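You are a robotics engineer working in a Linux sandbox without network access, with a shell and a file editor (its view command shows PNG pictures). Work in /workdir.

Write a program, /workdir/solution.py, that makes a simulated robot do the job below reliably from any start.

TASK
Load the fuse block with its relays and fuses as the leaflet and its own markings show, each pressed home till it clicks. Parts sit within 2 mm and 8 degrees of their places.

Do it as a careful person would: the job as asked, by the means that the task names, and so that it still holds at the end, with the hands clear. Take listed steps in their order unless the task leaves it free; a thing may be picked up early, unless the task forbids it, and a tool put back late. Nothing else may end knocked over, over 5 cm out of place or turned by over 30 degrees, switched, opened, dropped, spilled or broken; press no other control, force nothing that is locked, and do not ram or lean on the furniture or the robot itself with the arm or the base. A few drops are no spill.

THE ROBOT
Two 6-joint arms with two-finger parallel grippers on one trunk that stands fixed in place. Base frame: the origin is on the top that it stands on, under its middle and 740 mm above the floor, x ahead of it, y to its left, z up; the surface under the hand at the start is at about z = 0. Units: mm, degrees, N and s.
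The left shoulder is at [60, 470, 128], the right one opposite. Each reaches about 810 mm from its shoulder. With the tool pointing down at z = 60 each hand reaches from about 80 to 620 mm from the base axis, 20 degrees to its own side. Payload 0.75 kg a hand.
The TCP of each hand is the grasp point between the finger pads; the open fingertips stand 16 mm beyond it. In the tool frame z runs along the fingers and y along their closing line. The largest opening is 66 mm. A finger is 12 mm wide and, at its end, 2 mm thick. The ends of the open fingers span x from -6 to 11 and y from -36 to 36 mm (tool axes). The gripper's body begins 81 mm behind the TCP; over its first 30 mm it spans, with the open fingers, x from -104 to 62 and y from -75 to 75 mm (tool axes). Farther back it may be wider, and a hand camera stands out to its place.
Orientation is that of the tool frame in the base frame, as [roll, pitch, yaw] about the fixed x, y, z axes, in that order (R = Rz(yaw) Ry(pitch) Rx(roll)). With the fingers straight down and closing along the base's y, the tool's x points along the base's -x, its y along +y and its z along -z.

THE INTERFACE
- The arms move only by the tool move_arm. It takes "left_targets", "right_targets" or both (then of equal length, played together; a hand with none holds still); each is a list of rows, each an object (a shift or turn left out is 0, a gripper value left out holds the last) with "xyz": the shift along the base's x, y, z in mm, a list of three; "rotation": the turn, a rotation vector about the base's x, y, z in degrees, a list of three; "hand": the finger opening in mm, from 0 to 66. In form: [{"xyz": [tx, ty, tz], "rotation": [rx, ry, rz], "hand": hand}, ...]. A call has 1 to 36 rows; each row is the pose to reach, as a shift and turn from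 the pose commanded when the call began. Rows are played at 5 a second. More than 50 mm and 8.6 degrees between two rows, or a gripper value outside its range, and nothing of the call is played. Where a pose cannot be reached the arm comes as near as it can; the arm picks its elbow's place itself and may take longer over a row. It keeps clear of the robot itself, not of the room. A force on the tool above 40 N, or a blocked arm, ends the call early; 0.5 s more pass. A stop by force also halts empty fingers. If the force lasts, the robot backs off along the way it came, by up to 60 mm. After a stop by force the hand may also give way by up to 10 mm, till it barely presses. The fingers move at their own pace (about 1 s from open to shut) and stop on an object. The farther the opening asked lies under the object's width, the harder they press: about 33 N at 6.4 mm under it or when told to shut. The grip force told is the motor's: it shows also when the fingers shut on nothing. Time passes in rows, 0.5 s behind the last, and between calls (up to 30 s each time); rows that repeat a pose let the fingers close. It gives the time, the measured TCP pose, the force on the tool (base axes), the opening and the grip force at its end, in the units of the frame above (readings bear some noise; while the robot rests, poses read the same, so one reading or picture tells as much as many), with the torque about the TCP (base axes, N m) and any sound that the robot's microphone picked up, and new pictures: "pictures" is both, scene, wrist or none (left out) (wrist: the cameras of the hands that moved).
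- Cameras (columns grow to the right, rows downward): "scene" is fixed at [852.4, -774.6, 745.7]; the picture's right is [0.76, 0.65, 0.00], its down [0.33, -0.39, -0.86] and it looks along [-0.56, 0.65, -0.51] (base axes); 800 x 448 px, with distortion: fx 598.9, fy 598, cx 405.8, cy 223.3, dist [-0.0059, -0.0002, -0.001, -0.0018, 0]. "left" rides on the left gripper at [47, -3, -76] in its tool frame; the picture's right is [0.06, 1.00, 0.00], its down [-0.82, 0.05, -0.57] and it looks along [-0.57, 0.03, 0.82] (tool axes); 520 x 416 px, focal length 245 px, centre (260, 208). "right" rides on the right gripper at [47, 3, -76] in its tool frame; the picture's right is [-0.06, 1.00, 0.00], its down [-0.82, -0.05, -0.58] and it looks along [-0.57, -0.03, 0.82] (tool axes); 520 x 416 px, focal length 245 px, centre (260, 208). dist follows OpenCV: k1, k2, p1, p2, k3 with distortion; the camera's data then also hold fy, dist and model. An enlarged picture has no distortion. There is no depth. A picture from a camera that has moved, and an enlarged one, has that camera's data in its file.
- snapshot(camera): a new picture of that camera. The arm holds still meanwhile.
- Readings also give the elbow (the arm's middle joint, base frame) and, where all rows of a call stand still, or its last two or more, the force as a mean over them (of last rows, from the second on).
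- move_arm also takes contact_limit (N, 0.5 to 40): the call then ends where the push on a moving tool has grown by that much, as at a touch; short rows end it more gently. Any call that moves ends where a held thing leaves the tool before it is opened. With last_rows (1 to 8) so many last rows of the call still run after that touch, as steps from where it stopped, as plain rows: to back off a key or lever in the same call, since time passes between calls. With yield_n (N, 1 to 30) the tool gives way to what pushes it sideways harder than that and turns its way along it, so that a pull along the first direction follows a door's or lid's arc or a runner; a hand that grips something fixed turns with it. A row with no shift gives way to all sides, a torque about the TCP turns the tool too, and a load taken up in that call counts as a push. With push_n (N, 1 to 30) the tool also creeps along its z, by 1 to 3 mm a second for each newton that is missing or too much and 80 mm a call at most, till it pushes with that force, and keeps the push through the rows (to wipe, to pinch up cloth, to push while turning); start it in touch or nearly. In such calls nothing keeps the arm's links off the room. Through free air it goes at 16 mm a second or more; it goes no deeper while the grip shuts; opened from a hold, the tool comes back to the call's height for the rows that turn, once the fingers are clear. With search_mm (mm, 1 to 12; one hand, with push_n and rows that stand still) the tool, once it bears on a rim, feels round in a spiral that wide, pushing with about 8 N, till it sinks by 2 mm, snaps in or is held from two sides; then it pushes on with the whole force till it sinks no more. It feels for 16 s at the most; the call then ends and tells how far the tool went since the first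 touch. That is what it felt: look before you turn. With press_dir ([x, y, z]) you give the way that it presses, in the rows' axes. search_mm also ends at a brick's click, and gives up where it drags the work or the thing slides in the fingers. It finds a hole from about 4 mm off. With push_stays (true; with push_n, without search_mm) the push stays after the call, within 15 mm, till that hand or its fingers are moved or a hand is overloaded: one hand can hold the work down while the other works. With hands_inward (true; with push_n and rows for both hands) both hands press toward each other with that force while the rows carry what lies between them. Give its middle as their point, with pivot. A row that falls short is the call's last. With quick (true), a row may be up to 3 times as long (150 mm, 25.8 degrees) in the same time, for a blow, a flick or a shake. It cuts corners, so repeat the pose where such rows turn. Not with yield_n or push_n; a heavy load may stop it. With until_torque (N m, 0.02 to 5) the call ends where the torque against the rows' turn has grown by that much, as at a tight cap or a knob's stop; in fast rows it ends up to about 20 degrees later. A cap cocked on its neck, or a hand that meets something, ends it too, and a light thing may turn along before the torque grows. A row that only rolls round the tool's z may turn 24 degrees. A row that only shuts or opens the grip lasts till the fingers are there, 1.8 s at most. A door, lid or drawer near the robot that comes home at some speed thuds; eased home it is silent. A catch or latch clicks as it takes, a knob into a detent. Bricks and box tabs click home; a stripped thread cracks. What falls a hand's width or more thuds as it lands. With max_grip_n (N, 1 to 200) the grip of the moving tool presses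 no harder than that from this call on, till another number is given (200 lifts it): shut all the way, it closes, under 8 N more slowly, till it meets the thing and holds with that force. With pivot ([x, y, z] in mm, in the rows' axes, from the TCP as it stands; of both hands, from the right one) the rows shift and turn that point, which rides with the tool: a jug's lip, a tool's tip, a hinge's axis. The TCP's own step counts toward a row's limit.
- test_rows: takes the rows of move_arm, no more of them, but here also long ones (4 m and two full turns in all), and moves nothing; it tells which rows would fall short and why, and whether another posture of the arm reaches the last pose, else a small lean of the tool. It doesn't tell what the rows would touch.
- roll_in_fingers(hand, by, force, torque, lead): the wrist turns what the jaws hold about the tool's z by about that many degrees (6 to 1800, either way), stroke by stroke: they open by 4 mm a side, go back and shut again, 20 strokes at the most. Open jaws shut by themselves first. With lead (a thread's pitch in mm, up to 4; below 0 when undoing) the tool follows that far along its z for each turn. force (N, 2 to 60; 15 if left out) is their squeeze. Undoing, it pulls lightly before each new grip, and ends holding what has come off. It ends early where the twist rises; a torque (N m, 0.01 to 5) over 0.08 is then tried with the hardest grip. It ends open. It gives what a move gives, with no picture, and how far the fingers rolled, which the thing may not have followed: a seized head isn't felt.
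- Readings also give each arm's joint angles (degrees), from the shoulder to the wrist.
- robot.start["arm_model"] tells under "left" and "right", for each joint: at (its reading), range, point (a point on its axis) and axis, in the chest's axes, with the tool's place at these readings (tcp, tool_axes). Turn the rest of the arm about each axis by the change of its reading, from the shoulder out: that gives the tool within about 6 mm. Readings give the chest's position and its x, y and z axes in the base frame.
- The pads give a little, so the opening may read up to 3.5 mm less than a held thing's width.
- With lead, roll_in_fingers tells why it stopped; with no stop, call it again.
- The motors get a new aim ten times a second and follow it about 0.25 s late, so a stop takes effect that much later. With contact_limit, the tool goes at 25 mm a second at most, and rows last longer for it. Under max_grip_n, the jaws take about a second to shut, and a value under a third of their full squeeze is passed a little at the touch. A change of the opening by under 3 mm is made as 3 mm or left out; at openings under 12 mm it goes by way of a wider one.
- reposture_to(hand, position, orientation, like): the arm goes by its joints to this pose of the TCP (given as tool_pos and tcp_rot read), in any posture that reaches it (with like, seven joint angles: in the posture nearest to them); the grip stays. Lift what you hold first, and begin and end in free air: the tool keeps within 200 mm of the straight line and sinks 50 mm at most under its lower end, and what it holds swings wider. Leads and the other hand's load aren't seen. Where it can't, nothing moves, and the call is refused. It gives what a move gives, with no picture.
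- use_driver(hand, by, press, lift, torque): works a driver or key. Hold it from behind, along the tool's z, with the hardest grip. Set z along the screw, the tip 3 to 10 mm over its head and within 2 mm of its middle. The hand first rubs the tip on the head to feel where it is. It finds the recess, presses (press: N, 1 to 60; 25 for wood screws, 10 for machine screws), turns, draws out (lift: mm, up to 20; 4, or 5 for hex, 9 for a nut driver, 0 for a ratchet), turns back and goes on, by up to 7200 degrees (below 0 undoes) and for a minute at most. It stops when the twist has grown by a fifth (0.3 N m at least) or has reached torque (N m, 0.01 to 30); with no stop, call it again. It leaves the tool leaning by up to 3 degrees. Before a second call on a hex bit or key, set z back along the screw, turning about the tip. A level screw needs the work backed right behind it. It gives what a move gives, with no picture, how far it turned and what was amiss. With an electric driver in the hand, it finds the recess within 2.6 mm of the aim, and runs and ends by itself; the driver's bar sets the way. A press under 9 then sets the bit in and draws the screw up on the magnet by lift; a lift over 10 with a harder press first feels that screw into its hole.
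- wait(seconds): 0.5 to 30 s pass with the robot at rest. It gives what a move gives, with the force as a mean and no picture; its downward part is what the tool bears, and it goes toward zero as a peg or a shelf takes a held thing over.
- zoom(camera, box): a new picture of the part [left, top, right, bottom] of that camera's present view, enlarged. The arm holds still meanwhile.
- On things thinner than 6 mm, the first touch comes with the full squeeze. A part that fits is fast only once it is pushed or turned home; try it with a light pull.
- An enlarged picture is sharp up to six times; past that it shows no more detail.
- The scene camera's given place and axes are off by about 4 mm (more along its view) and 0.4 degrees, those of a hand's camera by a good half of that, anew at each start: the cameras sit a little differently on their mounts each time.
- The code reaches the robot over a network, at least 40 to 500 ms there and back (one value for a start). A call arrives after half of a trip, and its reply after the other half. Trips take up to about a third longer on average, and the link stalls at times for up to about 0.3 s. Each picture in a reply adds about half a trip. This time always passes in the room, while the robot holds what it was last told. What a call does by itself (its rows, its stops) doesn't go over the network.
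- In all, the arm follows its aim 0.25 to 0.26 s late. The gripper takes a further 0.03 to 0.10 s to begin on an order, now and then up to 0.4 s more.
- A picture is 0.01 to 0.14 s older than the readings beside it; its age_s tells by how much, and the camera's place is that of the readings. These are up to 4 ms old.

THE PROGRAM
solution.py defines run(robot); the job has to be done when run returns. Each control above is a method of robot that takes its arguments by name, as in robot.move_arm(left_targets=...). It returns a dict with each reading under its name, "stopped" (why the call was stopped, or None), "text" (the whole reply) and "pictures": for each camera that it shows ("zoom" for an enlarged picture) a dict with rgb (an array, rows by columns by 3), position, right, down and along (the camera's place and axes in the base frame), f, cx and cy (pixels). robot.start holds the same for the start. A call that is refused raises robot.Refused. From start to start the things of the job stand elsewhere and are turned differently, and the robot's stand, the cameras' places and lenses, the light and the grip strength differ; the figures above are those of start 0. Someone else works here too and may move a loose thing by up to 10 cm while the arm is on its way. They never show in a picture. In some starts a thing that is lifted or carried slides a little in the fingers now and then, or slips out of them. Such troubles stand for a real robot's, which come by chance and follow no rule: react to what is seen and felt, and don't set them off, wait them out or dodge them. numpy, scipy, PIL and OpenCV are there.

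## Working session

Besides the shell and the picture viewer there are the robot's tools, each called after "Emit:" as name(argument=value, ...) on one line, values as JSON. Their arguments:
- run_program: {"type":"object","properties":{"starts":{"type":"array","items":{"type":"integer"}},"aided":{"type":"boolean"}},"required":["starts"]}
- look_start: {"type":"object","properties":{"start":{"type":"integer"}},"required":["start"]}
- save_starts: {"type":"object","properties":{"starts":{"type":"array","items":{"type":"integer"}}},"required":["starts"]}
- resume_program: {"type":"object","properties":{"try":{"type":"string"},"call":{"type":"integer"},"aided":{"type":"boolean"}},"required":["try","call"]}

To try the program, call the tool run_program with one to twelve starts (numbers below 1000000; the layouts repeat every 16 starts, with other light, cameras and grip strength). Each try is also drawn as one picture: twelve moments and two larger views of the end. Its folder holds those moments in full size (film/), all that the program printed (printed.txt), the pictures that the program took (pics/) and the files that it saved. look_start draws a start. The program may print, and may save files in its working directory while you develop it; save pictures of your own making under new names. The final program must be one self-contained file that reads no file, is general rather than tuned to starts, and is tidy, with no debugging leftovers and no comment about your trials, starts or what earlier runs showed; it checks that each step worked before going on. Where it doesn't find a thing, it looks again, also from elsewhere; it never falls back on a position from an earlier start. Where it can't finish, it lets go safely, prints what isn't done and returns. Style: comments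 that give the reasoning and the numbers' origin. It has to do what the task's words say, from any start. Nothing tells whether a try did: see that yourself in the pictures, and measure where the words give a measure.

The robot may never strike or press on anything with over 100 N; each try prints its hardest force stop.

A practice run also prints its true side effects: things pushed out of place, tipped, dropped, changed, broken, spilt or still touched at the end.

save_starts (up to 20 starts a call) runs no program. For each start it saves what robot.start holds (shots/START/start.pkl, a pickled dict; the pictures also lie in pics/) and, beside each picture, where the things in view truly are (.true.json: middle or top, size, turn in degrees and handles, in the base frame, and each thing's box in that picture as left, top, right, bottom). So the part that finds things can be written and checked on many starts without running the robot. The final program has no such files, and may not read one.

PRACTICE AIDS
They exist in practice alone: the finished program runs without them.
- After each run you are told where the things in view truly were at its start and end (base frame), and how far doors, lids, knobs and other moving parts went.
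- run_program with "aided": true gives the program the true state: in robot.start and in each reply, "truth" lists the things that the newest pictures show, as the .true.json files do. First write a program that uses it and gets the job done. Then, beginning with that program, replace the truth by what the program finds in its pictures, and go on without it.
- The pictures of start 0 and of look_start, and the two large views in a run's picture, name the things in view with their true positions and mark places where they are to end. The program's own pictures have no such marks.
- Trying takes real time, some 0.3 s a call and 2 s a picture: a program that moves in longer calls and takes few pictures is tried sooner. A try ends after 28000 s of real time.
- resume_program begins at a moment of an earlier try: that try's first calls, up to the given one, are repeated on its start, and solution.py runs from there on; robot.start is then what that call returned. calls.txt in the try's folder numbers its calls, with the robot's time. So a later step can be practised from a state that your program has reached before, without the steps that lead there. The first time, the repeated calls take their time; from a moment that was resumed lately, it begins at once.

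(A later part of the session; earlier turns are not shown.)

Emit:
run_program(starts=[16,17,19,21,22,23,26,27,28,29,30,31])

```text
start 16: the program ran to its end; ended at 703 s after 520 calls; force stops 0; side effects: none; picture: runs/016_start16/film.png
truly, at the start (base frame, mm): black cube relay middle [127.0, -294.0, 22.0], turned 89.0 degrees; grey cube relay middle [77.0, -292.0, 22.0], turned 89.0 degrees; blue cube relay middle [128.0, -240.0, 22.0], turned 89.0 degrees; brown cube relay middle [78.0, -238.0, 22.0], turned 89.0 degrees; white micro relay middle [178.0, -241.0, 22.0], turned 89.0 degrees; green micro relay middle [227.0, -296.0, 22.0], turned 89.0 degrees; black micro relay middle [177.0, -295.0, 22.0], turned 89.0 degrees; yellow maxi fuse middle [125.0, 261.0, 20.0], turned 89.0 degrees; pink cartridge fuse middle [204.0, 205.0, 24.0], turned 89.0 degrees; blue cartridge fuse middle [244.0, 204.0, 24.0], turned 89.0 degrees; red cartridge fuse middle [165.0, 260.0, 24.0], turned 89.0 degrees; yellow cartridge fuse middle [245.0, 258.0, 24.0], turned 89.0 degrees; pink cartridge fuse middle [205.0, 259.0, 24.0], turned 89.0 degrees
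truly, at the end (base frame, mm): black cube relay middle [102.0, -108.0, 55.0], turned 88.0 degrees; grey cube relay middle [104.0, -47.0, 55.0], turned 88.0 degrees; blue cube relay middle [105.0, 16.0, 55.0], turned 89.0 degrees; brown cube relay middle [107.0, 77.0, 55.0], turned 89.0 degrees; white micro relay middle [153.0, -113.0, 55.0], turned 89.0 degrees; green micro relay middle [154.0, -65.0, 55.0], turned 88.0 degrees; black micro relay middle [156.0, -17.0, 56.0], turned 89.0 degrees; red maxi fuse middle [157.0, 32.0, 53.0], turned 89.0 degrees; orange maxi fuse middle [158.0, 81.0, 53.0], turned 89.0 degrees; yellow maxi fuse middle [206.0, 80.0, 53.0], turned 89.0 degrees; blue maxi fuse middle [205.0, 31.0, 53.0], turned 89.0 degrees; pink cartridge fuse middle [201.0, -122.0, 48.0], turned 89.0 degrees; green cartridge fuse middle [202.0, -98.0, 48.0], turned 89.0 degrees; blue cartridge fuse middle [202.0, -74.0, 48.0], turned 89.0 degrees; red cartridge fuse middle [203.0, -50.0, 48.0], turned 89.0 degrees; yellow cartridge fuse middle [203.0, -26.0, 48.0], turned 88.0 degrees

start 17: the program ran to its end; ended at 681 s after 529 calls; force stops 0; side effects: none; picture: runs/016_start17/film.png
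truly, at the start (base frame, mm): black cube relay middle [117.0, -260.0, 22.0], turned 87.0 degrees; grey cube relay middle [68.0, -257.0, 22.0], turned 87.0 degrees; blue cube relay middle [120.0, -206.0, 22.0], turned 87.0 degrees; white micro relay middle [170.0, -208.0, 22.0], turned 87.0 degrees; green micro relay middle [217.0, -265.0, 22.0], turned 87.0 degrees; black micro relay middle [167.0, -262.0, 22.0], turned 87.0 degrees; red maxi fuse middle [130.0, 241.0, 20.0], turned 87.0 degrees; orange maxi fuse middle [90.0, 243.0, 20.0], turned 87.0 degrees; yellow maxi fuse middle [133.0, 294.0, 20.0], turned 87.0 degrees; blue maxi fuse middle [93.0, 297.0, 20.0], turned 87.0 degrees; pink cartridge fuse middle [210.0, 236.0, 24.0], turned 87.0 degrees; green cartridge fuse middle [170.0, 238.0, 24.0], turned 87.0 degrees; blue cartridge fuse middle [249.0, 234.0, 24.0], turned 87.0 degrees; red cartridge fuse middle [173.0, 292.0, 24.0], turned 87.0 degrees; yellow cartridge fuse middle [252.0, 288.0, 24.0], turned 87.0 degrees; pink cartridge fuse middle [212.0, 290.0, 24.0], turned 87.0 degrees
truly, at the end (base frame, mm): black cube relay middle [98.0, -74.0, 55.0], turned 86.0 degrees; grey cube relay middle [102.0, -12.0, 55.0], turned 87.0 degrees; blue cube relay middle [105.0, 50.0, 55.0], turned 87.0 degrees; brown cube relay middle [109.0, 111.0, 55.0], turned 87.0 degrees; white micro relay middle [149.0, -80.0, 55.0], turned 87.0 degrees; green micro relay middle [152.0, -32.0, 55.0], turned 87.0 degrees; black micro relay middle [154.0, 16.0, 55.0], turned 87.0 degrees; red maxi fuse middle [157.0, 66.0, 53.0], turned 87.0 degrees; orange maxi fuse middle [160.0, 113.0, 53.0], turned 87.0 degrees; yellow maxi fuse middle [208.0, 111.0, 53.0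], turned 87.0 degrees; blue maxi fuse middle [205.0, 63.0, 53.0], turned 87.0 degrees; pink cartridge fuse middle [197.0, -90.0, 48.0], turned 87.0 degrees; green cartridge fuse middle [198.0, -66.0, 48.0], turned 87.0 degrees; blue cartridge fuse middle [199.0, -43.0, 48.0], turned 87.0 degrees; red cartridge fuse middle [201.0, -19.0, 48.0], turned 87.0 degrees; yellow cartridge fuse middle [202.0, 5.0, 48.0], turned 87.0 degrees

start 19: the program ran to its end; ended at 696 s after 554 calls; force stops 0; side effects: none; picture: runs/016_start19/film.png
truly, at the start (base frame, mm): black cube relay middle [113.0, -300.0, 22.0], turned 85.0 degrees; grey cube relay middle [63.0, -296.0, 22.0], turned 85.0 degrees; blue cube relay middle [117.0, -247.0, 22.0], turned 85.0 degrees; brown cube relay middle [67.0, -242.0, 22.0], turned 85.0 degrees; white micro relay middle [167.0, -251.0, 22.0], turned 85.0 degrees; green micro relay middle [212.0, -309.0, 22.0], turned 85.0 degrees; black micro relay middle [162.0, -304.0, 22.0], turned 85.0 degrees; red maxi fuse middle [139.0, 199.0, 20.0], turned 85.0 degrees; orange maxi fuse middle [99.0, 202.0, 20.0], turned 85.0 degrees; yellow maxi fuse middle [143.0, 253.0, 20.0], turned 85.0 degrees; blue maxi fuse middle [103.0, 256.0, 20.0], turned 85.0 degrees; pink cartridge fuse middle [218.0, 193.0, 24.0], turned 85.0 degrees; green cartridge fuse middle [179.0, 196.0, 24.0], turned 85.0 degrees; blue cartridge fuse middle [258.0, 189.0, 24.0], turned 85.0 degrees; red cartridge fuse middle [183.0, 250.0, 24.0], turned 85.0 degrees; yellow cartridge fuse middle [263.0, 243.0, 24.0], turned 85.0 degrees
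truly, at the end (base frame, mm): black cube relay middle [99.0, -115.0, 55.0], turned 85.0 degrees; grey cube relay middle [104.0, -52.0, 55.0], turned 85.0 degrees; blue cube relay middle [109.0, 9.0, 55.0], turned 85.0 degrees; brown cube relay middle [114.0, 71.0, 55.0], turned 86.0 degrees; white micro relay middle [149.0, -122.0, 55.0], turned 85.0 degrees; green micro relay middle [153.0, -74.0, 55.0], turned 85.0 degrees; black micro relay middle [157.0, -26.0, 55.0], turned 85.0 degrees; red maxi fuse middle [161.0, 24.0, 53.0], turned 85.0 degrees; orange maxi fuse middle [165.0, 71.0, 53.0], turned 85.0 degrees; yellow maxi fuse middle [213.0, 68.0, 53.0], turned 85.0 degrees; blue maxi fuse middle [209.0, 20.0, 53.0], turned 85.0 degrees; pink cartridge fuse middle [197.0, -133.0, 48.0], turned 86.0 degrees; green cartridge fuse middle [199.0, -110.0, 48.0], turned 85.0 degrees; blue cartridge fuse middle [201.0, -86.0, 48.0], turned 86.0 degrees; red cartridge fuse middle [203.0, -62.0, 48.0], turned 85.0 degrees; yellow cartridge fuse middle [205.0, -38.0, 48.0], turned 85.0 degrees

start 21: the program ran to its end; ended at 733 s after 574 calls; force stops 0; side effects: none; picture: runs/016_start21/film.png
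truly, at the start (base frame, mm): black cube relay middle [378.0, 118.0, 22.0], turned -97.0 degrees; grey cube relay middle [428.0, 112.0, 22.0], turned -97.0 degrees; blue cube relay middle [372.0, 64.0, 22.0], turned -97.0 degrees; brown cube relay middle [422.0, 59.0, 22.0], turned -97.0 degrees; white micro relay middle [323.0, 70.0, 22.0], turned -97.0 degrees; green micro relay middle [279.0, 130.0, 22.0], turned -97.0 degrees; black micro relay middle [329.0, 124.0, 22.0], turned -97.0 degrees; red maxi fuse middle [336.0, -380.0, 20.0], turned -97.0 degrees; orange maxi fuse middle [375.0, -385.0, 20.0], turned -97.0 degrees; yellow maxi fuse middle [329.0, -434.0, 20.0], turned -97.0 degrees; blue maxi fuse middle [369.0, -439.0, 20.0], turned -97.0 degrees; pink cartridge fuse middle [256.0, -371.0, 24.0], turned -97.0 degrees; green cartridge fuse middle [296.0, -376.0, 24.0], turned -97.0 degrees; blue cartridge fuse middle [217.0, -367.0, 24.0], turned -97.0 degrees; red cartridge fuse middle [290.0, -429.0, 24.0], turned -97.0 degrees; yellow cartridge fuse middle [210.0, -420.0, 24.0], turned -97.0 degrees
truly, at the end (base frame, mm): black cube relay middle [386.0, -69.0, 55.0], turned -97.0 degrees; grey cube relay middle [379.0, -131.0, 58.0], turned -97.0 degrees; blue cube relay middle [371.0, -190.0, 56.0], turned -97.0 degrees; brown cube relay middle [365.0, -252.0, 55.0], turned -97.0 degrees; white micro relay middle [336.0, -59.0, 55.0], turned -97.0 degrees; green micro relay middle [330.0, -108.0, 55.0], turned -97.0 degrees; black micro relay middle [325.0, -154.0, 55.0], turned -98.0 degrees; red maxi fuse middle [319.0, -204.0, 53.0], turned -97.0 degrees; orange maxi fuse middle [313.0, -252.0, 53.0], turned -97.0 degrees; yellow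 maxi fuse middle [266.0, -246.0, 53.0], turned -97.0 degrees; blue maxi fuse middle [271.0, -198.0, 53.0], turned -97.0 degrees; pink cartridge fuse middle [275.0, -165.0, 48.0], turned -97.0 degrees; green cartridge fuse middle [286.0, -70.0, 48.0], turned -97.0 degrees; blue cartridge fuse middle [283.0, -94.0, 48.0], turned -97.0 degrees; red cartridge fuse middle [281.0, -117.0, 48.0], turned -96.0 degrees; yellow cartridge fuse middle [210.0, -420.0, 24.0], turned -97.0 degrees
grey cube relay PUMP: its top no longer shows between the fingers
yellow cartridge fuse 60: the fingers could not be brought round it

start 22: the program ran to its end; ended at 833 s after 525 calls; force stops 0; side effects: none; picture: runs/016_start22/film.png
truly, at the start (base frame, mm): black cube relay middle [381.0, 128.0, 22.0], turned -95.0 degrees; grey cube relay middle [431.0, 124.0, 22.0], turned -95.0 degrees; blue cube relay middle [377.0, 74.0, 22.0], turned -95.0 degrees; brown cube relay middle [426.0, 70.0, 22.0], turned -95.0 degrees; white micro relay middle [327.0, 78.0, 22.0], turned -95.0 degrees; green micro relay middle [282.0, 136.0, 22.0], turned -95.0 degrees; black micro relay middle [331.0, 132.0, 22.0], turned -95.0 degrees; red maxi fuse middle [354.0, -372.0, 20.0], turned -95.0 degrees; orange maxi fuse middle [394.0, -375.0, 20.0], turned -95.0 degrees; yellow maxi fuse middle [349.0, -425.0, 20.0], turned -95.0 degrees; blue maxi fuse middle [389.0, -429.0, 20.0], turned -95.0 degrees; pink cartridge fuse middle [274.0, -365.0, 24.0], turned -95.0 degrees; green cartridge fuse middle [314.0, -368.0, 24.0], turned -95.0 degrees; blue cartridge fuse middle [234.0, -361.0, 24.0], turned -95.0 degrees; red cartridge fuse middle [309.0, -422.0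, 24.0], turned -95.0 degrees; yellow cartridge fuse middle [230.0, -415.0, 24.0], turned -95.0 degrees
truly, at the end (base frame, mm): black cube relay middle [395.0, -58.0, 55.0], turned -95.0 degrees; grey cube relay middle [389.0, -120.0, 57.0], turned -95.0 degrees; blue cube relay middle [377.0, 74.0, 22.0], turned -95.0 degrees; brown cube relay middle [427.0, 70.0, 22.0], turned -94.0 degrees; white micro relay middle [344.0, -50.0, 55.0], turned -95.0 degrees; green micro relay middle [340.0, -98.0, 55.0], turned -95.0 degrees; black micro relay middle [335.0, -146.0, 55.0], turned -95.0 degrees; red maxi fuse middle [331.0, -196.0, 53.0], turned -95.0 degrees; orange maxi fuse middle [327.0, -244.0, 53.0], turned -95.0 degrees; yellow maxi fuse middle [280.0, -240.0, 53.0], turned -95.0 degrees; blue maxi fuse middle [284.0, -192.0, 53.0], turned -95.0 degrees; pink cartridge fuse middle [297.0, -38.0, 48.0], turned -96.0 degrees; green cartridge fuse middle [295.0, -62.0, 48.0], turned -95.0 degrees; blue cartridge fuse middle [293.0, -87.0, 48.0], turned -95.0 degrees; red cartridge fuse middle [291.0, -110.0, 48.0], turned -95.0 degrees; yellow cartridge fuse middle [289.0, -134.0, 48.0], turned -94.0 degrees
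grey cube relay PUMP: its top no longer shows between the fingers
blue cube relay MAIN: the fingers could not be brought round it
brown cube relay START: the fingers could not be brought round it
pink cartridge fuse 30: it slipped out of the fingers

start 23: the program ran to its end; ended at 864 s after 579 calls; force stops 0; side effects: none; picture: runs/016_start23/film.png
truly, at the start (base frame, mm): black cube relay middle [365.0, 158.0, 22.0], turned -92.0 degrees; grey cube relay middle [415.0, 156.0, 22.0], turned -92.0 degrees; blue cube relay middle [363.0, 104.0, 22.0], turned -92.0 degrees; brown cube relay middle [413.0, 102.0, 22.0], turned -92.0 degrees; white micro relay middle [313.0, 105.0, 22.0], turned -92.0 degrees; green micro relay middle [265.0, 160.0, 22.0], turned -92.0 degrees; black micro relay middle [315.0, 159.0, 22.0], turned -92.0 degrees; red maxi fuse middle [366.0, -343.0, 20.0], turned -92.0 degrees; orange maxi fuse middle [406.0, -344.0, 20.0], turned -92.0 degrees; yellow maxi fuse middle [364.0, -397.0, 20.0], turned -92.0 degrees; blue maxi fuse middle [404.0, -398.0, 20.0], turned -92.0 degrees; pink cartridge fuse middle [286.0, -340.0, 24.0], turned -92.0 degrees; green cartridge fuse middle [326.0, -341.0, 24.0], turned -92.0 degrees; blue cartridge fuse middle [246.0, -339.0, 24.0], turned -92.0 degrees; red cartridge fuse middle [324.0, -395.0, 24.0], turned -92.0 degrees; yellow cartridge fuse middle [244.0, -393.0, 24.0], turned -92.0 degrees
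truly, at the end (base frame, mm): black cube relay middle [388.0, -27.0, 55.0], turned -92.0 degrees; grey cube relay middle [387.0, -90.0, 55.0], turned -91.0 degrees; blue cube relay middle [385.0, -151.0, 55.0], turned -92.0 degrees; brown cube relay middle [383.0, -213.0, 59.0], turned -92.0 degrees; white micro relay middle [338.0, -23.0, 55.0], turned -92.0 degrees; green micro relay middle [336.0, -70.0, 55.0], turned -91.0 degrees; black micro relay middle [335.0, -119.0, 55.0], turned -91.0 degrees; red maxi fuse middle [334.0, -168.0, 53.0], turned -92.0 degrees; orange maxi fuse middle [332.0, -217.0, 53.0], turned -92.0 degrees; yellow maxi fuse middle [284.0, -215.0, 53.0], turned -92.0 degrees; blue maxi fuse middle [285.0, -167.0, 53.0], turned -92.0 degrees; pink cartridge fuse middle [290.0, -13.0, 48.0], turned -91.0 degrees; green cartridge fuse middle [289.0, -38.0, 48.0], turned -91.0 degrees; blue cartridge fuse middle [289.0, -61.0, 48.0], turned -91.0 degrees; red cartridge fuse middle [288.0, -86.0, 48.0], turned -91.0 degrees; yellow cartridge fuse middle [287.0, -109.0, 48.0], turned -92.0 degrees
brown cube relay START: its top no longer shows between the fingers

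start 26: the program ran to its end; ended at 638 s after 509 calls; force stops 0; side effects: none; picture: runs/016_start26/film.png
truly, at the start (base frame, mm): black cube relay middle [174.0, 207.0, 22.0], turned -84.0 degrees; grey cube relay middle [224.0, 213.0, 22.0], turned -84.0 degrees; blue cube relay middle [180.0, 154.0, 22.0], turned -84.0 degrees; brown cube relay middle [230.0, 159.0, 22.0], turned -84.0 degrees; white micro relay middle [130.0, 148.0, 22.0], turned -84.0 degrees; green micro relay middle [75.0, 197.0, 22.0], turned -84.0 degrees; black micro relay middle [125.0, 202.0, 22.0], turned -84.0 degrees; red maxi fuse middle [242.0, -288.0, 20.0], turned -84.0 degrees; orange maxi fuse middle [281.0, -284.0, 20.0], turned -84.0 degrees; yellow maxi fuse middle [247.0, -342.0, 20.0], turned -84.0 degrees; blue maxi fuse middle [287.0, -338.0, 20.0], turned -84.0 degrees; pink cartridge fuse middle [162.0, -297.0, 24.0], turned -84.0 degrees; green cartridge fuse middle [202.0, -293.0, 24.0], turned -84.0 degrees; blue cartridge fuse middle [122.0, -301.0, 24.0], turned -84.0 degrees; red cartridge fuse middle [207.0, -346.0, 24.0], turned -84.0 degrees; yellow cartridge fuse middle [128.0, -355.0, 24.0], turned -84.0 degrees
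truly, at the end (base frame, mm): black cube relay middle [222.0, 28.0, 55.0], turned -84.0 degrees; grey cube relay middle [229.0, -34.0, 55.0], turned -84.0 degrees; blue cube relay middle [235.0, -96.0, 55.0], turned -84.0 degrees; brown cube relay middle [242.0, -158.0, 56.0], turned -84.0 degrees; white micro relay middle [171.0, 25.0, 55.0], turned -84.0 degrees; green micro relay middle [176.0, -22.0, 55.0], turned -83.0 degrees; black micro relay middle [181.0, -70.0, 55.0], turned -84.0 degrees; red maxi fuse middle [187.0, -120.0, 53.0], turned -84.0 degrees; orange maxi fuse middle [192.0, -168.0, 53.0], turned -84.0 degrees; yellow maxi fuse middle [144.0, -173.0, 53.0], turned -84.0 degrees; blue maxi fuse middle [139.0, -125.0, 53.0], turned -84.0 degrees; pink cartridge fuse middle [123.0, 28.0, 48.0], turned -84.0 degrees; green cartridge fuse middle [125.0, 4.0, 48.0], turned -84.0 degrees; blue cartridge fuse middle [128.0, -20.0, 48.0], turned -84.0 degrees; red cartridge fuse middle [130.0, -44.0, 48.0], turned -85.0 degrees; yellow cartridge fuse middle [133.0, -68.0, 48.0], turned -84.0 degrees

start 27: the program ran to its end; ended at 785 s after 529 calls; force stops 0; side effects: none; picture: runs/016_start27/film.png
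truly, at the start (base frame, mm): black cube relay middle [200.0, 247.0, 22.0], turned -84.0 degrees; grey cube relay middle [249.0, 252.0, 22.0], turned -84.0 degrees; blue cube relay middle [205.0, 193.0, 22.0], turned -84.0 degrees; brown cube relay middle [255.0, 198.0, 22.0], turned -84.0 degrees; white micro relay middle [155.0, 188.0, 22.0], turned -84.0 degrees; green micro relay middle [100.0, 237.0, 22.0], turned -84.0 degrees; black micro relay middle [150.0, 242.0, 22.0], turned -84.0 degrees; red maxi fuse middle [264.0, -249.0, 20.0], turned -84.0 degrees; orange maxi fuse middle [303.0, -245.0, 20.0], turned -84.0 degrees; yellow maxi fuse middle [269.0, -303.0, 20.0], turned -84.0 degrees; blue maxi fuse middle [309.0, -299.0, 20.0], turned -84.0 degrees; pink cartridge fuse middle [184.0, -257.0, 24.0], turned -84.0 degrees; green cartridge fuse middle [224.0, -253.0, 24.0], turned -84.0 degrees; blue cartridge fuse middle [144.0, -261.0, 24.0], turned -84.0 degrees; red cartridge fuse middle [229.0, -307.0, 24.0], turned -84.0 degrees; yellow cartridge fuse middle [149.0, -315.0, 24.0], turned -84.0 degrees
truly, at the end (base frame, mm): black cube relay middle [247.0, 67.0, 55.0], turned -84.0 degrees; grey cube relay middle [252.0, 5.0, 55.0], turned -85.0 degrees; blue cube relay middle [259.0, -56.0, 55.0], turned -84.0 degrees; brown cube relay middle [265.0, -118.0, 55.0], turned -84.0 degrees; white micro relay middle [196.0, 65.0, 55.0], turned -84.0 degrees; green micro relay middle [200.0, 17.0, 55.0], turned -85.0 degrees; black micro relay middle [205.0, -31.0, 55.0], turned -84.0 degrees; red maxi fuse middle [210.0, -80.0, 53.0], turned -84.0 degrees; orange maxi fuse middle [214.0, -128.0, 53.0], turned -84.0 degrees; yellow maxi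 fuse middle [167.0, -133.0, 53.0], turned -84.0 degrees; blue maxi fuse middle [162.0, -85.0, 53.0], turned -84.0 degrees; pink cartridge fuse middle [147.0, 68.0, 48.0], turned -84.0 degrees; green cartridge fuse middle [149.0, 44.0, 48.0], turned -84.0 degrees; blue cartridge fuse middle [152.0, 20.0, 48.0], turned -85.0 degrees; red cartridge fuse middle [154.0, -4.0, 48.0], turned -84.0 degrees; yellow cartridge fuse middle [156.0, -28.0, 48.0], turned -85.0 degrees

start 28: the program ran to its end; ended at 739 s after 533 calls; force stops 0; side effects: none; picture: runs/016_start28/film.png
truly, at the start (base frame, mm): black cube relay middle [196.0, 228.0, 22.0], turned -88.0 degrees; grey cube relay middle [246.0, 230.0, 22.0], turned -88.0 degrees; blue cube relay middle [198.0, 174.0, 22.0], turned -88.0 degrees; brown cube relay middle [248.0, 176.0, 22.0], turned -88.0 degrees; white micro relay middle [148.0, 172.0, 22.0], turned -88.0 degrees; green micro relay middle [96.0, 224.0, 22.0], turned -88.0 degrees; black micro relay middle [146.0, 226.0, 22.0], turned -88.0 degrees; red maxi fuse middle [232.0, -271.0, 20.0], turned -88.0 degrees; orange maxi fuse middle [272.0, -269.0, 20.0], turned -88.0 degrees; yellow maxi fuse middle [234.0, -325.0, 20.0], turned -88.0 degrees; blue maxi fuse middle [274.0, -323.0, 20.0], turned -88.0 degrees; pink cartridge fuse middle [152.0, -274.0, 24.0], turned -88.0 degrees; green cartridge fuse middle [192.0, -273.0, 24.0], turned -88.0 degrees; blue cartridge fuse middle [112.0, -276.0, 24.0], turned -88.0 degrees; red cartridge fuse middle [194.0, -326.0, 24.0], turned -88.0 degrees; yellow cartridge fuse middle [114.0, -330.0, 24.0], turned -88.0 degrees
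truly, at the end (base frame, mm): black cube relay middle [233.0, 45.0, 55.0], turned -88.0 degrees; grey cube relay middle [235.0, -16.0, 55.0], turned -87.0 degrees; blue cube relay middle [238.0, -79.0, 55.0], turned -88.0 degrees; brown cube relay middle [240.0, -141.0, 55.0], turned -88.0 degrees; white micro relay middle [182.0, 47.0, 55.0], turned -88.0 degrees; green micro relay middle [183.0, -2.0, 55.0], turned -87.0 degrees; black micro relay middle [186.0, -50.0, 55.0], turned -88.0 degrees; red maxi fuse middle [187.0, -99.0, 53.0], turned -88.0 degrees; orange maxi fuse middle [189.0, -147.0, 53.0], turned -88.0 degrees; yellow maxi fuse middle [141.0, -150.0, 53.0], turned -88.0 degrees; blue maxi fuse middle [139.0, -101.0, 53.0], turned -88.0 degrees; pink cartridge fuse middle [138.0, -68.0, 48.0], turned -87.0 degrees; green cartridge fuse middle [134.0, 28.0, 49.0], turned -87.0 degrees; blue cartridge fuse middle [135.0, 4.0, 48.0], turned -87.0 degrees; red cartridge fuse middle [136.0, -20.0, 48.0], turned -87.0 degrees; yellow cartridge fuse middle [137.0, -44.0, 48.0], turned -87.0 degrees

start 29: the program ran to its end; ended at 542 s after 456 calls; force stops 0; side effects: none; picture: runs/016_start29/film.png
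truly, at the start (base frame, mm): black cube relay middle [340.0, 159.0, 22.0], turned -88.0 degrees; grey cube relay middle [390.0, 161.0, 22.0], turned -88.0 degrees; blue cube relay middle [342.0, 105.0, 22.0], turned -88.0 degrees; brown cube relay middle [392.0, 107.0, 22.0], turned -88.0 degrees; white micro relay middle [292.0, 103.0, 22.0], turned -88.0 degrees; green micro relay middle [240.0, 156.0, 22.0], turned -88.0 degrees; black micro relay middle [290.0, 157.0, 22.0], turned -88.0 degrees; red maxi fuse middle [373.0, -340.0, 20.0], turned -88.0 degrees; orange maxi fuse middle [413.0, -339.0, 20.0], turned -88.0 degrees; yellow maxi fuse middle [375.0, -394.0, 20.0], turned -88.0 degrees; blue maxi fuse middle [415.0, -393.0, 20.0], turned -88.0 degrees; pink cartridge fuse middle [293.0, -343.0, 24.0], turned -88.0 degrees; green cartridge fuse middle [333.0, -341.0, 24.0], turned -88.0 degrees; blue cartridge fuse middle [253.0, -344.0, 24.0], turned -88.0 degrees; red cartridge fuse middle [335.0, -395.0, 24.0], turned -88.0 degrees; yellow cartridge fuse middle [255.0, -398.0, 24.0], turned -88.0 degrees
truly, at the end (base frame, mm): black cube relay middle [375.0, -24.0, 55.0], turned -88.0 degrees; grey cube relay middle [378.0, -86.0, 55.0], turned -88.0 degrees; blue cube relay middle [342.0, 105.0, 22.0], turned -88.0 degrees; brown cube relay middle [392.0, 107.0, 22.0], turned -88.0 degrees; white micro relay middle [324.0, -23.0, 55.0], turned -88.0 degrees; green micro relay middle [326.0, -71.0, 55.0], turned -89.0 degrees; black micro relay middle [328.0, -119.0, 55.0], turned -88.0 degrees; red maxi fuse middle [373.0, -340.0, 20.0], turned -88.0 degrees; orange maxi fuse middle [413.0, -339.0, 20.0], turned -88.0 degrees; yellow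 maxi fuse middle [375.0, -394.0, 20.0], turned -88.0 degrees; blue maxi fuse middle [415.0, -393.0, 20.0], turned -88.0 degrees; pink cartridge fuse middle [293.0, -343.0, 24.0], turned -88.0 degrees; green cartridge fuse middle [333.0, -341.0, 24.0], turned -88.0 degrees; blue cartridge fuse middle [253.0, -344.0, 24.0], turned -88.0 degrees; red cartridge fuse middle [335.0, -395.0, 24.0], turned -88.0 degrees; yellow cartridge fuse middle [255.0, -398.0, 24.0], turned -88.0 degrees
blue cube relay MAIN: the fingers could not be brought round it
brown cube relay START: the fingers could not be brought round it
red maxi fuse 50: the fingers could not be brought round it
blue maxi fuse 60: the fingers could not be brought round it
orange maxi fuse 40: the fingers could not be brought round it
yellow maxi fuse 20: the fingers could not be brought round it
pink cartridge fuse 30: the fingers could not be brought round it
green cartridge fuse 40: the fingers could not be brought round it
blue cartridge fuse 20: the fingers could not be brought round it
red cartridge fuse 50: the fingers could not be brought round it
yellow cartridge fuse 60: the fingers could not be brought round it
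pink cartridge fuse 30: the fingers could not be brought round it

start 30: the program ran to its end; ended at 676 s after 549 calls; force stops 0; side effects: none; picture: runs/016_start30/film.png
truly, at the start (base frame, mm): black cube relay middle [225.0, 202.0, 22.0], turned -96.0 degrees; grey cube relay middle [274.0, 197.0, 22.0], turned -96.0 degrees; blue cube relay middle [219.0, 148.0, 22.0], turned -96.0 degrees; brown cube relay middle [269.0, 143.0, 22.0], turned -96.0 degrees; white micro relay middle [169.0, 154.0, 22.0], turned -96.0 degrees; green micro relay middle [125.0, 212.0, 22.0], turned -96.0 degrees; black micro relay middle [175.0, 207.0, 22.0], turned -96.0 degrees; red maxi fuse middle [188.0, -297.0, 20.0], turned -96.0 degrees; orange maxi fuse middle [228.0, -301.0, 20.0], turned -96.0 degrees; yellow maxi fuse middle [183.0, -350.0, 20.0], turned -96.0 degrees; blue maxi fuse middle [222.0, -355.0, 20.0], turned -96.0 degrees; pink cartridge fuse middle [109.0, -288.0, 24.0], turned -96.0 degrees; green cartridge fuse middle [148.0, -293.0, 24.0], turned -96.0 degrees; blue cartridge fuse middle [69.0, -284.0, 24.0], turned -96.0 degrees; red cartridge fuse middle [143.0, -346.0, 24.0], turned -96.0 degrees; yellow cartridge fuse middle [63.0, -338.0, 24.0], turned -96.0 degrees
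truly, at the end (base frame, mm): black cube relay middle [235.0, 16.0, 55.0], turned -96.0 degrees; grey cube relay middle [228.0, -46.0, 55.0], turned -96.0 degrees; blue cube relay middle [222.0, -107.0, 55.0], turned -95.0 degrees; brown cube relay middle [215.0, -170.0, 56.0], turned -96.0 degrees; white micro relay middle [184.0, 25.0, 55.0], turned -96.0 degrees; green micro relay middle [179.0, -23.0, 55.0], turned -96.0 degrees; black micro relay middle [174.0, -71.0, 55.0], turned -96.0 degrees; red maxi fuse middle [169.0, -121.0, 53.0], turned -96.0 degrees; orange maxi fuse middle [164.0, -168.0, 53.0], turned -96.0 degrees; yellow maxi fuse middle [116.0, -163.0, 53.0], turned -96.0 degrees; blue maxi fuse middle [121.0, -116.0, 53.0], turned -96.0 degrees; pink cartridge fuse middle [137.0, 37.0, 48.0], turned -96.0 degrees; green cartridge fuse middle [135.0, 13.0, 48.0], turned -96.0 degrees; blue cartridge fuse middle [132.0, -10.0, 48.0], turned -96.0 degrees; red cartridge fuse middle [130.0, -34.0, 48.0], turned -96.0 degrees; yellow cartridge fuse middle [127.0, -58.0, 48.0], turned -96.0 degrees

start 31: the program ran to its end; ended at 870 s after 545 calls; force stops 0; side effects: none; picture: runs/016_start31/film.png
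truly, at the start (base frame, mm): black cube relay middle [139.0, -254.0, 22.0], turned 93.0 degrees; grey cube relay middle [89.0, -257.0, 22.0], turned 93.0 degrees; blue cube relay middle [136.0, -200.0, 22.0], turned 93.0 degrees; brown cube relay middle [86.0, -203.0, 22.0], turned 93.0 degrees; green micro relay middle [239.0, -248.0, 22.0], turned 93.0 degrees; black micro relay middle [189.0, -251.0, 22.0], turned 93.0 degrees; red maxi fuse middle [94.0, 244.0, 20.0], turned 93.0 degrees; orange maxi fuse middle [54.0, 242.0, 20.0], turned 93.0 degrees; yellow maxi fuse middle [91.0, 298.0, 20.0], turned 93.0 degrees; blue maxi fuse middle [51.0, 296.0, 20.0], turned 93.0 degrees; pink cartridge fuse middle [174.0, 249.0, 24.0], turned 93.0 degrees; green cartridge fuse middle [134.0, 247.0, 24.0], turned 93.0 degrees; blue cartridge fuse middle [214.0, 251.0, 24.0], turned 93.0 degrees; red cartridge fuse middle [131.0, 300.0, 24.0], turned 93.0 degrees; yellow cartridge fuse middle [211.0, 305.0, 24.0], turned 93.0 degrees; pink cartridge fuse middle [171.0, 303.0, 24.0], turned 93.0 degrees
truly, at the end (base frame, mm): black cube relay middle [99.0, -72.0, 55.0], turned 94.0 degrees; grey cube relay middle [96.0, -10.0, 55.0], turned 94.0 degrees; blue cube relay middle [92.0, 52.0, 55.0], turned 93.0 degrees; brown cube relay middle [88.0, 114.0, 55.0], turned 94.0 degrees; white micro relay middle [150.0, -72.0, 55.0], turned 94.0 degrees; green micro relay middle [147.0, -25.0, 55.0], turned 93.0 degrees; black micro relay middle [144.0, 24.0, 55.0], turned 93.0 degrees; red maxi fuse middle [142.0, 73.0, 53.0], turned 93.0 degrees; orange maxi fuse middle [139.0, 121.0, 53.0], turned 93.0 degrees; yellow maxi fuse middle [187.0, 124.0, 53.0], turned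 93.0 degrees; blue maxi fuse middle [190.0, 76.0, 53.0], turned 93.0 degrees; pink cartridge fuse middle [192.0, 43.0, 48.0], turned 93.0 degrees; green cartridge fuse middle [197.0, -53.0, 48.0], turned 94.0 degrees; blue cartridge fuse middle [196.0, -29.0, 48.0], turned 93.0 degrees; red cartridge fuse middle [194.0, -5.0, 48.0], turned 93.0 degrees; yellow cartridge fuse middle [193.0, 19.0, 48.0], turned 93.0 degrees
```

```bash
cd /workdir && cat tmp/tr.py; python tmp/tr.py TROUBLE 22 runs/016_start21 runs/016_start23 | cut -c1-250
```

```text
import sys,re
# prints the log sections that hold a trouble, a force stop or a pattern
pat=re.compile(sys.argv[1]); tail=int(sys.argv[2])
for run in sys.argv[3:]:
    secs=re.split(r'\n(?= *\d+ == )',open(run+'/log.txt').read())
    for s in secs[1:]:
        if pat.search(s):
            L=s.strip('\n').split('\n'); L=[l.replace('stopped in row ','r').replace('it sank and bears again, or is held from two sides','sank').replace('tool went since the first touch','').replace('the force on the tool passed its limit at','FORCE').replace(' (the readings are from after the stop)','').replace(' hand)',')') for l in L]
            L=[re.sub(r' +',' ',l) for l in L]
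            print('#####',run[5:],L[0]); print('\n'.join(l[:150] for l in L[1:][-tail:]))
##### 016_start21  22 == grey cube relay PUMP left 44
 25 part 0.93 [-278.58 72.18 40.15] [-0.11 0.63 0.08]
 25 grip miss [ 0.81 0.91 34.57]
 27 part 0.93 [-278.52 72.34 39.99] [-0.11 0.62 0.07]
 27 grip miss [ 0.14 -0.31 23.41]
 29 part 0.93 [-278.6 72.27 39.98] [-0.12 0.8 0.05]
 29 grip miss [ 0.16 -0.43 0.59]
 34 deck 5 [-0.68 0.36 -0.2 ] [ 0.04 0.03 -0.02]
 35 held 0.92 [0.04 2.65 2.62] [-0.51 0.96 0.12] SLID
 35 hover [-2.15 3.26 39.79] [-0.62 1.3 0.06]
 37 deck 5 [ 0.27 -0.03 0.38] [-0. -0.16 -0.02]
 38 held 0.92 [-0.24 -0.01 0.04] [0.04 0.04 0.03] 
 38 hover [-0.25 -1.55 18.64] [-0.01 0.16 -0.31]
 40 deck 4 [ 0.3 -0.12 -0.63] [ 0.01 0.07 -0.09]
 41 held 0.9 [ 0.18 -0.01 0.02] [ 0.04 0.02 -0.01] 
 41 hover [-0.77 -0.61 0.24] [-0.43 0.21 -0.18]
 42 ! r1 (left): sank [reset] ['the left : [0.5, -1.1, -4.1]'] [0.14 3.14 6.7 ] 26.8
 44 deck 4 [ 0.14 -0.01 0.37] [-0.03 0.04 0.32]
 45 held 0.32 [3.8 0.3 0.45] [ 0.37 0.77 -0.28] SLID
 45 TROUBLE its top no longer shows between the fingers
 49 move miss [-0.87 0.22 -6.84] [ 0.02 -0.39 -0.29 0.18 0.02 0. ] [0 1 0 0 1 1]
 50 test every row is in reach
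##### 016_start21  517 == yellow cartridge fuse 60 right 0
 529 part 0.92 [275.84 -83.41 37.6 ] [-0.39 0.27 0.42]
 529 grip miss [-0.43 -0.62 7.13]
 530 ! ["right hand out of reach, approached as far as the arm can: row 2 (row 2: the arm would meet the robot's body; short by 3.0 mm and 0.0 degrees
 531 move miss [-0.42 -0.62 6.93] [-0.3 1.32 0.79 0.06 -2.16 -0.27] [0 1 1 1 0 0]
 532 part 0.92 [275.87 -83.43 37.59] [-0.49 0.21 0.44]
 532 grip miss [-0.46 -0.6 6.94]
 533 ! ["right hand out of reach, approached as far as the arm can: row 2 (row 2: the arm would meet the robot's body; short by 4.0 mm and 0.0 degrees
 534 move miss [-0.56 -0.51 6.84] [-0.33 1.26 0.81 0.06 -2.12 -0.33] [0 1 1 1 0 0]
 535 part 0.92 [275.84 -83.45 37.6 ] [-0.46 0.18 0.44]
 535 grip miss [-0.52 -0.49 6.83]
 536 ! ["right hand out of reach, approached as far as the arm can: row 2 (row 2: the arm would meet the robot's body; short by 4.0 mm and 0.0 degrees
 537 move miss [-0.63 -0.29 6.73] [-0.32 1.18 0.83 0.06 -2.07 -0.32] [0 1 1 1 0 0]
 538 part 0.92 [275.73 -83.33 37.61] [-0.43 0.24 0.49]
 538 grip miss [-0.53 -0.42 6.72]
 539 ! ["right hand out of reach, approached as far as the arm can: row 3 (row 3: the arm would meet the robot's body; short by 6.0 mm and 0.0 degrees
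 540 move miss [-0.76 0.2 6.12] [-0.24 1.07 0.76 0.02 -1.74 -0.27] [0 1 1 1 0 0]
 541 part 0.92 [275.66 -83.31 37.89] [-0.36 0.24 0.46]
 541 grip miss [-0.69 0.18 5.84]
 542 ! ["right hand out of reach, approached as far as the arm can: row 2 (row 2: the arm would meet the robot's body; short by 5.0 mm and 0.0 degrees
 543 move miss [-0.78 0.69 5.02] [-0.24 0.84 0.65 0.1 -1.31 -0.31] [0 1 1 1 0 0]
 543 TROUBLE the fingers could not be brought round it
 548 test every row is in reach
##### 016_start23  137 == brown cube relay START right 46
 144 part 0.86 [-221.62 71.92 40.63] [-0.25 0.6 -0.97]
 144 grip miss [ 0.36 -1.13 -1.28]
 146 move miss [ 1.37 -0.64 -10.23] [ 0. -0.96 0.33 0.6 -0.44 -0.13] [1 0 0 0 1 1]
 147 move miss [ 1. -0.95 -9.8 ] [-0.03 -0.34 -1.02 -0.28 0.68 0.72] [1 0 0 0 1 1]
 148 move miss [ 0.05 -0.53 -6.91] [-0.12 -0.4 -0.35 0.22 0.36 -0.1 ] [1 0 0 0 1 1]
 151 deck 3 [ 0.41 -2.27 -1.8 ] [-0.13 -0.24 0.44]
 152 held 0.78 [-0.3 1.5 0.18] [-0.71 -0.54 0.27] 
 152 hover [ 0.11 -3.08 36.06] [-1.45 -1.03 0.49]
 154 deck 5 [-1.4 -0.34 -0.85] [-0. -0.11 0.11]
 155 held 0.77 [-0.42 0.04 -0.07] [0.08 0.05 0. ] 
 155 hover [ 0.52 0.82 15.16] [ 0.22 -0.42 -0.32]
 157 deck 5 [-0.49 -0.17 0.06] [-0.01 -0.01 -0.01]
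 158 held 0.79 [ 0.07 -0.01 0. ] [-0.01 -0. -0.01] 
 158 hover [1.59 1.79 1.43] [ 0.17 -0.4 -0.19]
 160 deck 5 [ 0.27 0.06 -0.23] [0.02 0.02 0.1 ]
 161 held 0.78 [ 0.02 -0. 0. ] [-0.01 0. -0.01] 
 161 hover [-0.42 -0.91 2.49] [-0.22 0.33 -0.17]
 162 ! r1 (right): sank [reset] ['the right : [-0.5, -0.5, -5.9]'] [ 0.15 -1.6 4. ] 26.9
 164 deck 5 [-0.01 -0.14 0.06] [-0.01 -0. -0.01]
 165 held 0.72 [-0.41 0.06 0.07] [-0.12 -0.87 -0.01] 
 165 TROUBLE its top no longer shows between the fingers
 171 test every row is in reach
```

```bash
cd /workdir && python tmp/tr.py TROUBLE 26 runs/016_start22 | cut -c1-250; python tmp/tr.py TROUBLE 26 runs/016_start29 | cut -c1-250 | head -90
```

```text
##### 016_start22  22 == grey cube relay PUMP left 46
 25 part 0.93 [-277.51 71.84 40.62] [-0.37 -0.25 0.13]
 25 grip miss [ 0.53 -0.59 33.99]
 27 part 0.92 [-277.38 71.73 40.52] [-0.36 -0.29 0.14]
 27 grip miss [-0.47 0.32 24.03]
 29 part 0.89 [-278.07 71.95 40.96] [-0.34 -0.14 0.22]
 29 grip miss [ 0.3 -0.36 -0.5 ]
 34 no deck 1
 35 held 0.88 [-0.41 2.44 0.33] [-0.4 0.25 0.05] 
 35 hover [-1.3 1.5 39.6] [-0.51 0.6 -0.14]
 37 deck 4 [ 0.6 0.83 -1.37] [ 0.09 0.13 -0.1 ]
 38 held 0.86 [ 0.4 0.03 -0.08] [ 0.04 -0.07 -0.03] 
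 38 hover [ 0.99 -1.11 12.05] [-0.24 0.1 -0.3 ]
 40 deck 4 [ 0.1 -0.04 -0.09] [ 0. -0.01 -0.04]
 41 held 0.88 [0. 0. 0.] [ 0.04 0.01 -0.07] 
 41 hover [-0.25 -0.42 2.11] [-0.26 0.02 -0.32]
 42 ! r1 (left): sank [reset] ['the left : [0.0, -0.9, -6.3]'] [-0.22 -2.13 -2.8 ] 26.8
 44 deck 3 [-0.29 -0.12 0.21] [-0.05 0.12 0.54]
 45 held 0 [-5.62 0.01 -3.59] [ 0.05 -48. -0.04] SLID
 45 TROUBLE its top no longer shows between the fingers
 50 test every row is in reach
##### 016_start22  82 == blue cube relay MAIN right 24
 83 move miss [-0.15 1.12 -5.98] [ 0.06 -1.21 1.3 0.17 -1.01 -0.14] [1 1 0 1 1 1]
 85 part 0.91 [-222.9 23.91 40.06] [-0. 0.27 -0.4 ]
 85 grip miss [-0.22 -1.11 36.35]
 86 move miss [-0.52 2.97 -4.21] [ 0.27 -1.26 1.68 -0.05 -1.09 -0.14] [0 1 1 1 0 1]
 87 part 0.92 [-223.32 23.9 39.6 ] [ 0.18 0.46 -0.46]
 87 grip miss [-0.11 2.99 20.24]
 88 move miss [-0.32 2.92 -5.64] [ 0.25 -1.07 1. -0.07 -0.38 0.5 ] [1 0 1 0 0 0]
 89 part 0.92 [-223.33 23.78 39.87] [ 0.19 0.49 -0.51]
 89 grip miss [-0.3 3.04 18.1 ]
 91 part 0.92 [-223.37 23.89 39.72] [ 0.12 0.42 -0.49]
 91 grip miss [-1.55 1.06 21.68]
 93 part 0.91 [-223.3 23.8 39.67] [ 0.07 0.4 -0.31]
 93 grip miss [-2.72 -0.12 -1.07]
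 95 part 0.91 [-223.24 23.8 39.77] [ 0.1 0.35 -0.39]
 95 grip miss [-2.29 0.13 -0.97]
 97 part 0.91 [-223.17 23.97 39.88] [ 0.1 0.34 -0.4 ]
 97 grip miss [-1.57 3.44 2.84]
 98 move miss [-2.79 0.92 5.01] [-0.01 0.16 0.46 -0.19 0.19 -0.09] [1 0 1 1 0 1]
 99 part 0.91 [-223.11 23.81 39.86] [ 0.16 0.42 -0.39]
 99 grip miss [-2.85 1.08 5.03]
 100 TROUBLE the fingers could not be brought round it
 104 test every row is in reach
##### 016_start22  104 == brown cube relay START right 32
 107 part 0.95 [-222.59 74.44 40.18] [0.38 0.35 0.79]
 107 grip miss [-4.07 -1.54 31.51]
 108 move miss [-2.96 2.87 9.41] [ 0.02 0.03 1.51 0.26 -0.52 -0.44] [0 0 1 1 0 0]
 109 part 0.95 [-222.28 74.57 40.38] [0.32 0.34 0.8 ]
 109 grip miss [-3.27 2.74 33.22]
 110 move miss [-2.31 2.21 5.09] [ 0.11 -0.01 0.7 -0.32 0.11 0.32] [0 0 1 1 0 0]
 111 part 0.95 [-222.46 74.75 40.27] [0.44 0.44 0.71]
 111 grip miss [-2.14 2.04 29.2 ]
 113 part 0.95 [-222.5 74.6 40.49] [0.42 0.48 0.78]
 113 grip miss [ 0.58 1.55 19.39]
 115 part 0.95 [-222.4 74.17 40.08] [0.25 0.37 0.74]
 115 grip miss [-1.6 2.25 -1.34]
 116 move miss [-3.09 2.72 4.1 ] [ 0.07 -0.53 1.66 0.07 -0.63 0.06] [1 0 1 1 0 0]
 117 part 0.95 [-222.34 74.5 40.38] [0.29 0.36 0.74]
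 117 grip miss [-3.15 2.39 3.8 ]
 118 move miss [-3.33 1.73 7.66] [ 0.03 0.13 0.91 -0.34 -0.1 -0.25] [1 0 1 1 0 1]
 119 part 0.95 [-222.36 74.39 40.15] [0.38 0.46 0.73]
 119 grip miss [-3.31 1.84 7.89]
 121 part 0.95 [-222.63 74.39 39.89] [0.34 0.43 0.65]
 121 grip miss [-0.36 2.94 -3.42]
 122 move miss [-1.76 1.49 5.38] [ 0.08 -0.1 1.12 -0.05 -0.72 -0.16] [1 0 1 1 1 1]
 122 TROUBLE the fingers could not be brought round it
 126 test every row is in reach
##### 016_start22  508 == pink cartridge fuse 30 right 0
 512 part 0.91 [276.2 -45.31 37.27] [-0.13 0.17 -0.11]
 512 grip miss [-0.38 0.66 36.83]
 514 part 0.91 [276. -45.26 37.32] [-0.21 0.34 -0.09]
 514 grip miss [-0. 1.58 24.03]
 516 part 0.91 [276.13 -45.25 37.25] [-0.32 0.35 -0.12]
 516 grip miss [-0.57 0.27 0.29]
 519 ! r4 (right): the held thing left the tool [reset] [] [ 0.62 0.96 -2.5 ] 0.0
 521 TROUBLE it slipped out of the fingers
##### 016_start29  91 == blue cube relay MAIN right 32
 94 grip miss [-0.22 0.59 41.1 ]
 95 move miss [-1.62 0.99 -7.05] [ 0.07 -1.73 2.17 0.12 -1.55 0.32] [1 1 1 1 0 0]
 96 part 0.91 [-223.23 21.69 38.8 ] [ 0.33 0.19 -0.02]
 96 grip miss [-1.82 0.93 17.04]
 97 move miss [-3.23 1.96 7.03] [ 0.04 -0.28 1.79 0.15 -1.11 0.34] [1 0 1 1 0 0]
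 98 part 0.91 [-223.83 21.54 39.12] [0.28 0.19 0.03]
 98 grip miss [-2.62 2.11 6.72]
 99 move miss [-3.46 2.43 7.14] [ 0.06 -0.1 1.32 -0.08 -0.44 -0.01] [1 0 1 1 0 1]
 100 part 0.91 [-223.62 21.45 38.91] [0.35 0.19 0.01]
 100 grip miss [-3.68 2.52 7.34]
 101 move miss [-3.75 3.16 8.73] [ 0.08 -0.19 1.84 0.15 -0.89 -0.13] [1 0 1 0 0 1]
 102 part 0.91 [-223.64 21.53 39.02] [0.29 0.21 0.01]
 102 grip miss [-3.73 3.07 8.63]
 103 move miss [-3.07 2.47 6.82] [ 0.07 -0.17 1.47 0.07 -0.7 -0.18] [1 0 1 1 0 0]
 104 part 0.91 [-223.96 21.44 39.1 ] [0.25 0.28 0.07]
 104 grip miss [-2.75 2.56 6.73]
 105 move miss [-3.18 2.12 8.03] [ 0.03 -0.13 1.67 0.23 -0.99 -0.33] [1 0 1 1 0 0]
 106 part 0.9 [-223.74 21.5 39.05] [ 0.34 0.12 -0.06]
 106 grip miss [-3.4 2.07 8.09]
 107 move miss [-4.5 2.96 9.07] [-0.02 -0.15 1.8 0.31 -0.63 -0.36] [1 0 1 1 0 0]
 108 part 0.91 [-223.86 21.47 39.05] [ 0.34 0.25 -0.06]
 108 grip miss [-4.39 2.98 9.06]
 109 move miss [-4.47 0.33 5.73] [-0.16 -0.43 1.74 0.08 -0.76 0.09] [1 0 0 0 1 1]
 109 TROUBLE the fingers could not be brought round it
 112 move miss [-2.98 0.79 10.74] [-0.07 -0.44 2.62 0.13 -1.34 -0.25] [1 0 0 0 1 1]
 113 test every row is in reach
##### 016_start29  113 == brown cube relay START right 42
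 117 move miss [-2.1 3.82 -3.85] [ 0.28 -1.56 2.2 -0.15 -0.99 0.38] [0 1 1 1 0 0]
 118 part 0.94 [-222.69 71.98 39.97] [ 0.47 0.12 -0.11]
 118 grip miss [-1.77 3.63 20.13]
 119 move miss [-3.24 3.58 9.94] [ 0.09 -0.14 1.84 0.27 -0.67 -0.37] [1 0 1 0 0 1]
 120 part 0.94 [-222.64 71.82 39.93] [ 0.64 0.09 -0.12]
 120 grip miss [-3.29 3.74 33.98]
 121 move miss [-3.4 1.73 11.59] [-0.02 0.15 1.61 0.21 -0.79 -0.12] [1 0 1 1 0 0]
 122 part 0.94 [-222.56 71.81 39.67] [ 0.63 0.09 -0.11]
 122 grip miss [-3.48 1.74 35.85]
 123 move miss [-4.78 -0.05 -3.17] [-0.13 -1.4 1.96 -0.3 -0.68 0.33] [1 1 1 1 0 0]
 124 part 0.94 [-222.72 71.49 40.07] [ 0.59 0.11 -0.09]
 124 grip miss [-4.62 0.28 20.43]
 125 move miss [-3.24 3.69 9.24] [ 0.11 -0.22 1.87 0.19 -0.68 -0.21] [0 0 1 0 0 1]
 126 part 0.94 [-222.8 71.48 40.23] [ 0.58 0.13 -0.1 ]
 126 grip miss [-3.16 3.7 33.08]
 127 move miss [-4.77 1.15 11.81] [-0.11 0.03 1.8 0.06 -0.72 -0.21] [1 0 1 1 0 0]
 128 part 0.94 [-222.39 71.6 39.95] [ 0.57 0.03 -0.07]
 128 grip miss [-5.18 1.03 36.09]
 129 move miss [-2.79 2.69 11.78] [ 0.08 0.31 1.26 -0.02 -0.44 -0.02] [0 0 1 1 0 0]
 130 part 0.94 [-222.35 71.73 40. ] [ 0.6 0.01 -0.16]
 130 grip miss [-2.83 2.56 35.73]
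 131 move miss [-3.07 2.9 -5.95] [ 0.1 -1.8 2.36 0.17 -0.91 -0.21] [1 1 1 0 0 1]
 131 TROUBLE the fingers could not be brought round it
 134 move miss [-1.15 -0.23 14.24] [-0.03 0.52 1.36 0.06 -0.8 0.21] [1 0 0 0 1 1]
 135 move miss [-4.34 4.92 -4.35] [-1.53 -0.43 -0.46 0.01 2.29 -0.29] [0 0 1 0 1 0]
 136 test every row is in reach
##### 016_start29  232 == red maxi fuse 50 right 0
 234 move miss [-3.34 8.81 -4.19] [ 0.15 -1.79 1.47 -0.3 0.64 -0.08] [0 1 1 0 0 0]
 235 part 0.95 [223.83 36.26 36.39] [ 0. -0.4 -0.07]
 235 grip miss [-4.17 8.89 30.52]
 236 move miss [-1.78 6.51 -0.06] [-0. -0.65 0.85 0.22 0.61 -0.2 ] [0 0 1 0 0 0]
 237 part 0.94 [223.49 36.15 36.19] [-0.06 -0.36 -0.16]
 237 grip miss [-1.44 6.62 24.14]
 238 move miss [-4.81 6.09 1.02] [-0.25 -0.63 1.07 -0.27 0.41 0.1 ] [1 0 1 1 1 0]
 239 part 0.94 [223.62 36.15 36.4 ] [-0.07 -0.32 -0.18]
 239 grip miss [-4.93 6.09 24.81]
 240 move miss [-2.71 7.87 1.45] [-0.05 -0.64 1.18 0.18 0.48 -0.4 ] [0 0 1 0 1 1]
 241 part 0.95 [223.27 36.17 36.06] [ 0.05 -0.04 -0.17]
 241 grip miss [-2.36 7.85 25.8 ]
 242 move miss [-2.7 6.1 1.44] [ 0.04 -0.54 1.05 -0.2 0.21 -0.03] [0 0 1 1 1 0]
 243 part 0.95 [223.6 36.28 36.43] [ 0. -0.28 -0.07]
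 243 grip miss [-3.03 5.99 25.07]
 244 move miss [-2.65 5.78 0.97] [ 0.04 -0.59 1. -0.24 0.21 -0.11] [0 0 1 0 1 0]
 245 part 0.94 [223.59 36.24 36.4 ] [-0.07 -0.28 -0.13]
 245 grip miss [-2.64 5.81 25.01]
 246 move miss [-3.17 4.2 0.79] [-0.1 -0.62 1.01 -0.29 -0.16 0.24] [1 0 1 0 1 0]
 247 part 0.94 [223.53 36.1 36.21] [ 0.03 -0.23 -0.07]
 247 grip miss [-3.11 4.34 24.98]
 248 move miss [-1.6 6.37 0.42] [ 0.02 -0.57 0.85 0.22 0.53 -0.18] [0 0 1 0 0 1]
 249 part 0.94 [223.58 36.11 36.25] [-0.05 -0.14 -0.08]
 249 grip miss [-1.65 6.36 24.39]
 250 TROUBLE the fingers could not be brought round it
 255 test every row is in reach
##### 016_start29  255 == blue maxi fuse 60 right 0
 258 part 0.95 [277.9 76.23 36.67] [-0.22 0.07 0.27]
 258 grip miss [-1.8 3.64 29.8 ]
 259 move miss [-2.29 5.64 2.77] [-0.22 -0.4 1.18 0.07 -0.22 -0.43] [0 0 1 1 0 0]
 260 part 0.94 [278. 76.04 36.73] [-0.29 -0.14 0.25]
 260 grip miss [-2.39 5.83 26.71]
 261 move miss [-1.32 6.37 2.57] [ 0.07 -0.3 0.99 -0.21 0.23 0.02] [0 0 1 1 0 0]
 262 part 0.94 [277.75 76. 36.63] [-0.22 0.17 0.2 ]
 262 grip miss [-1.06 6.41 26.67]
```

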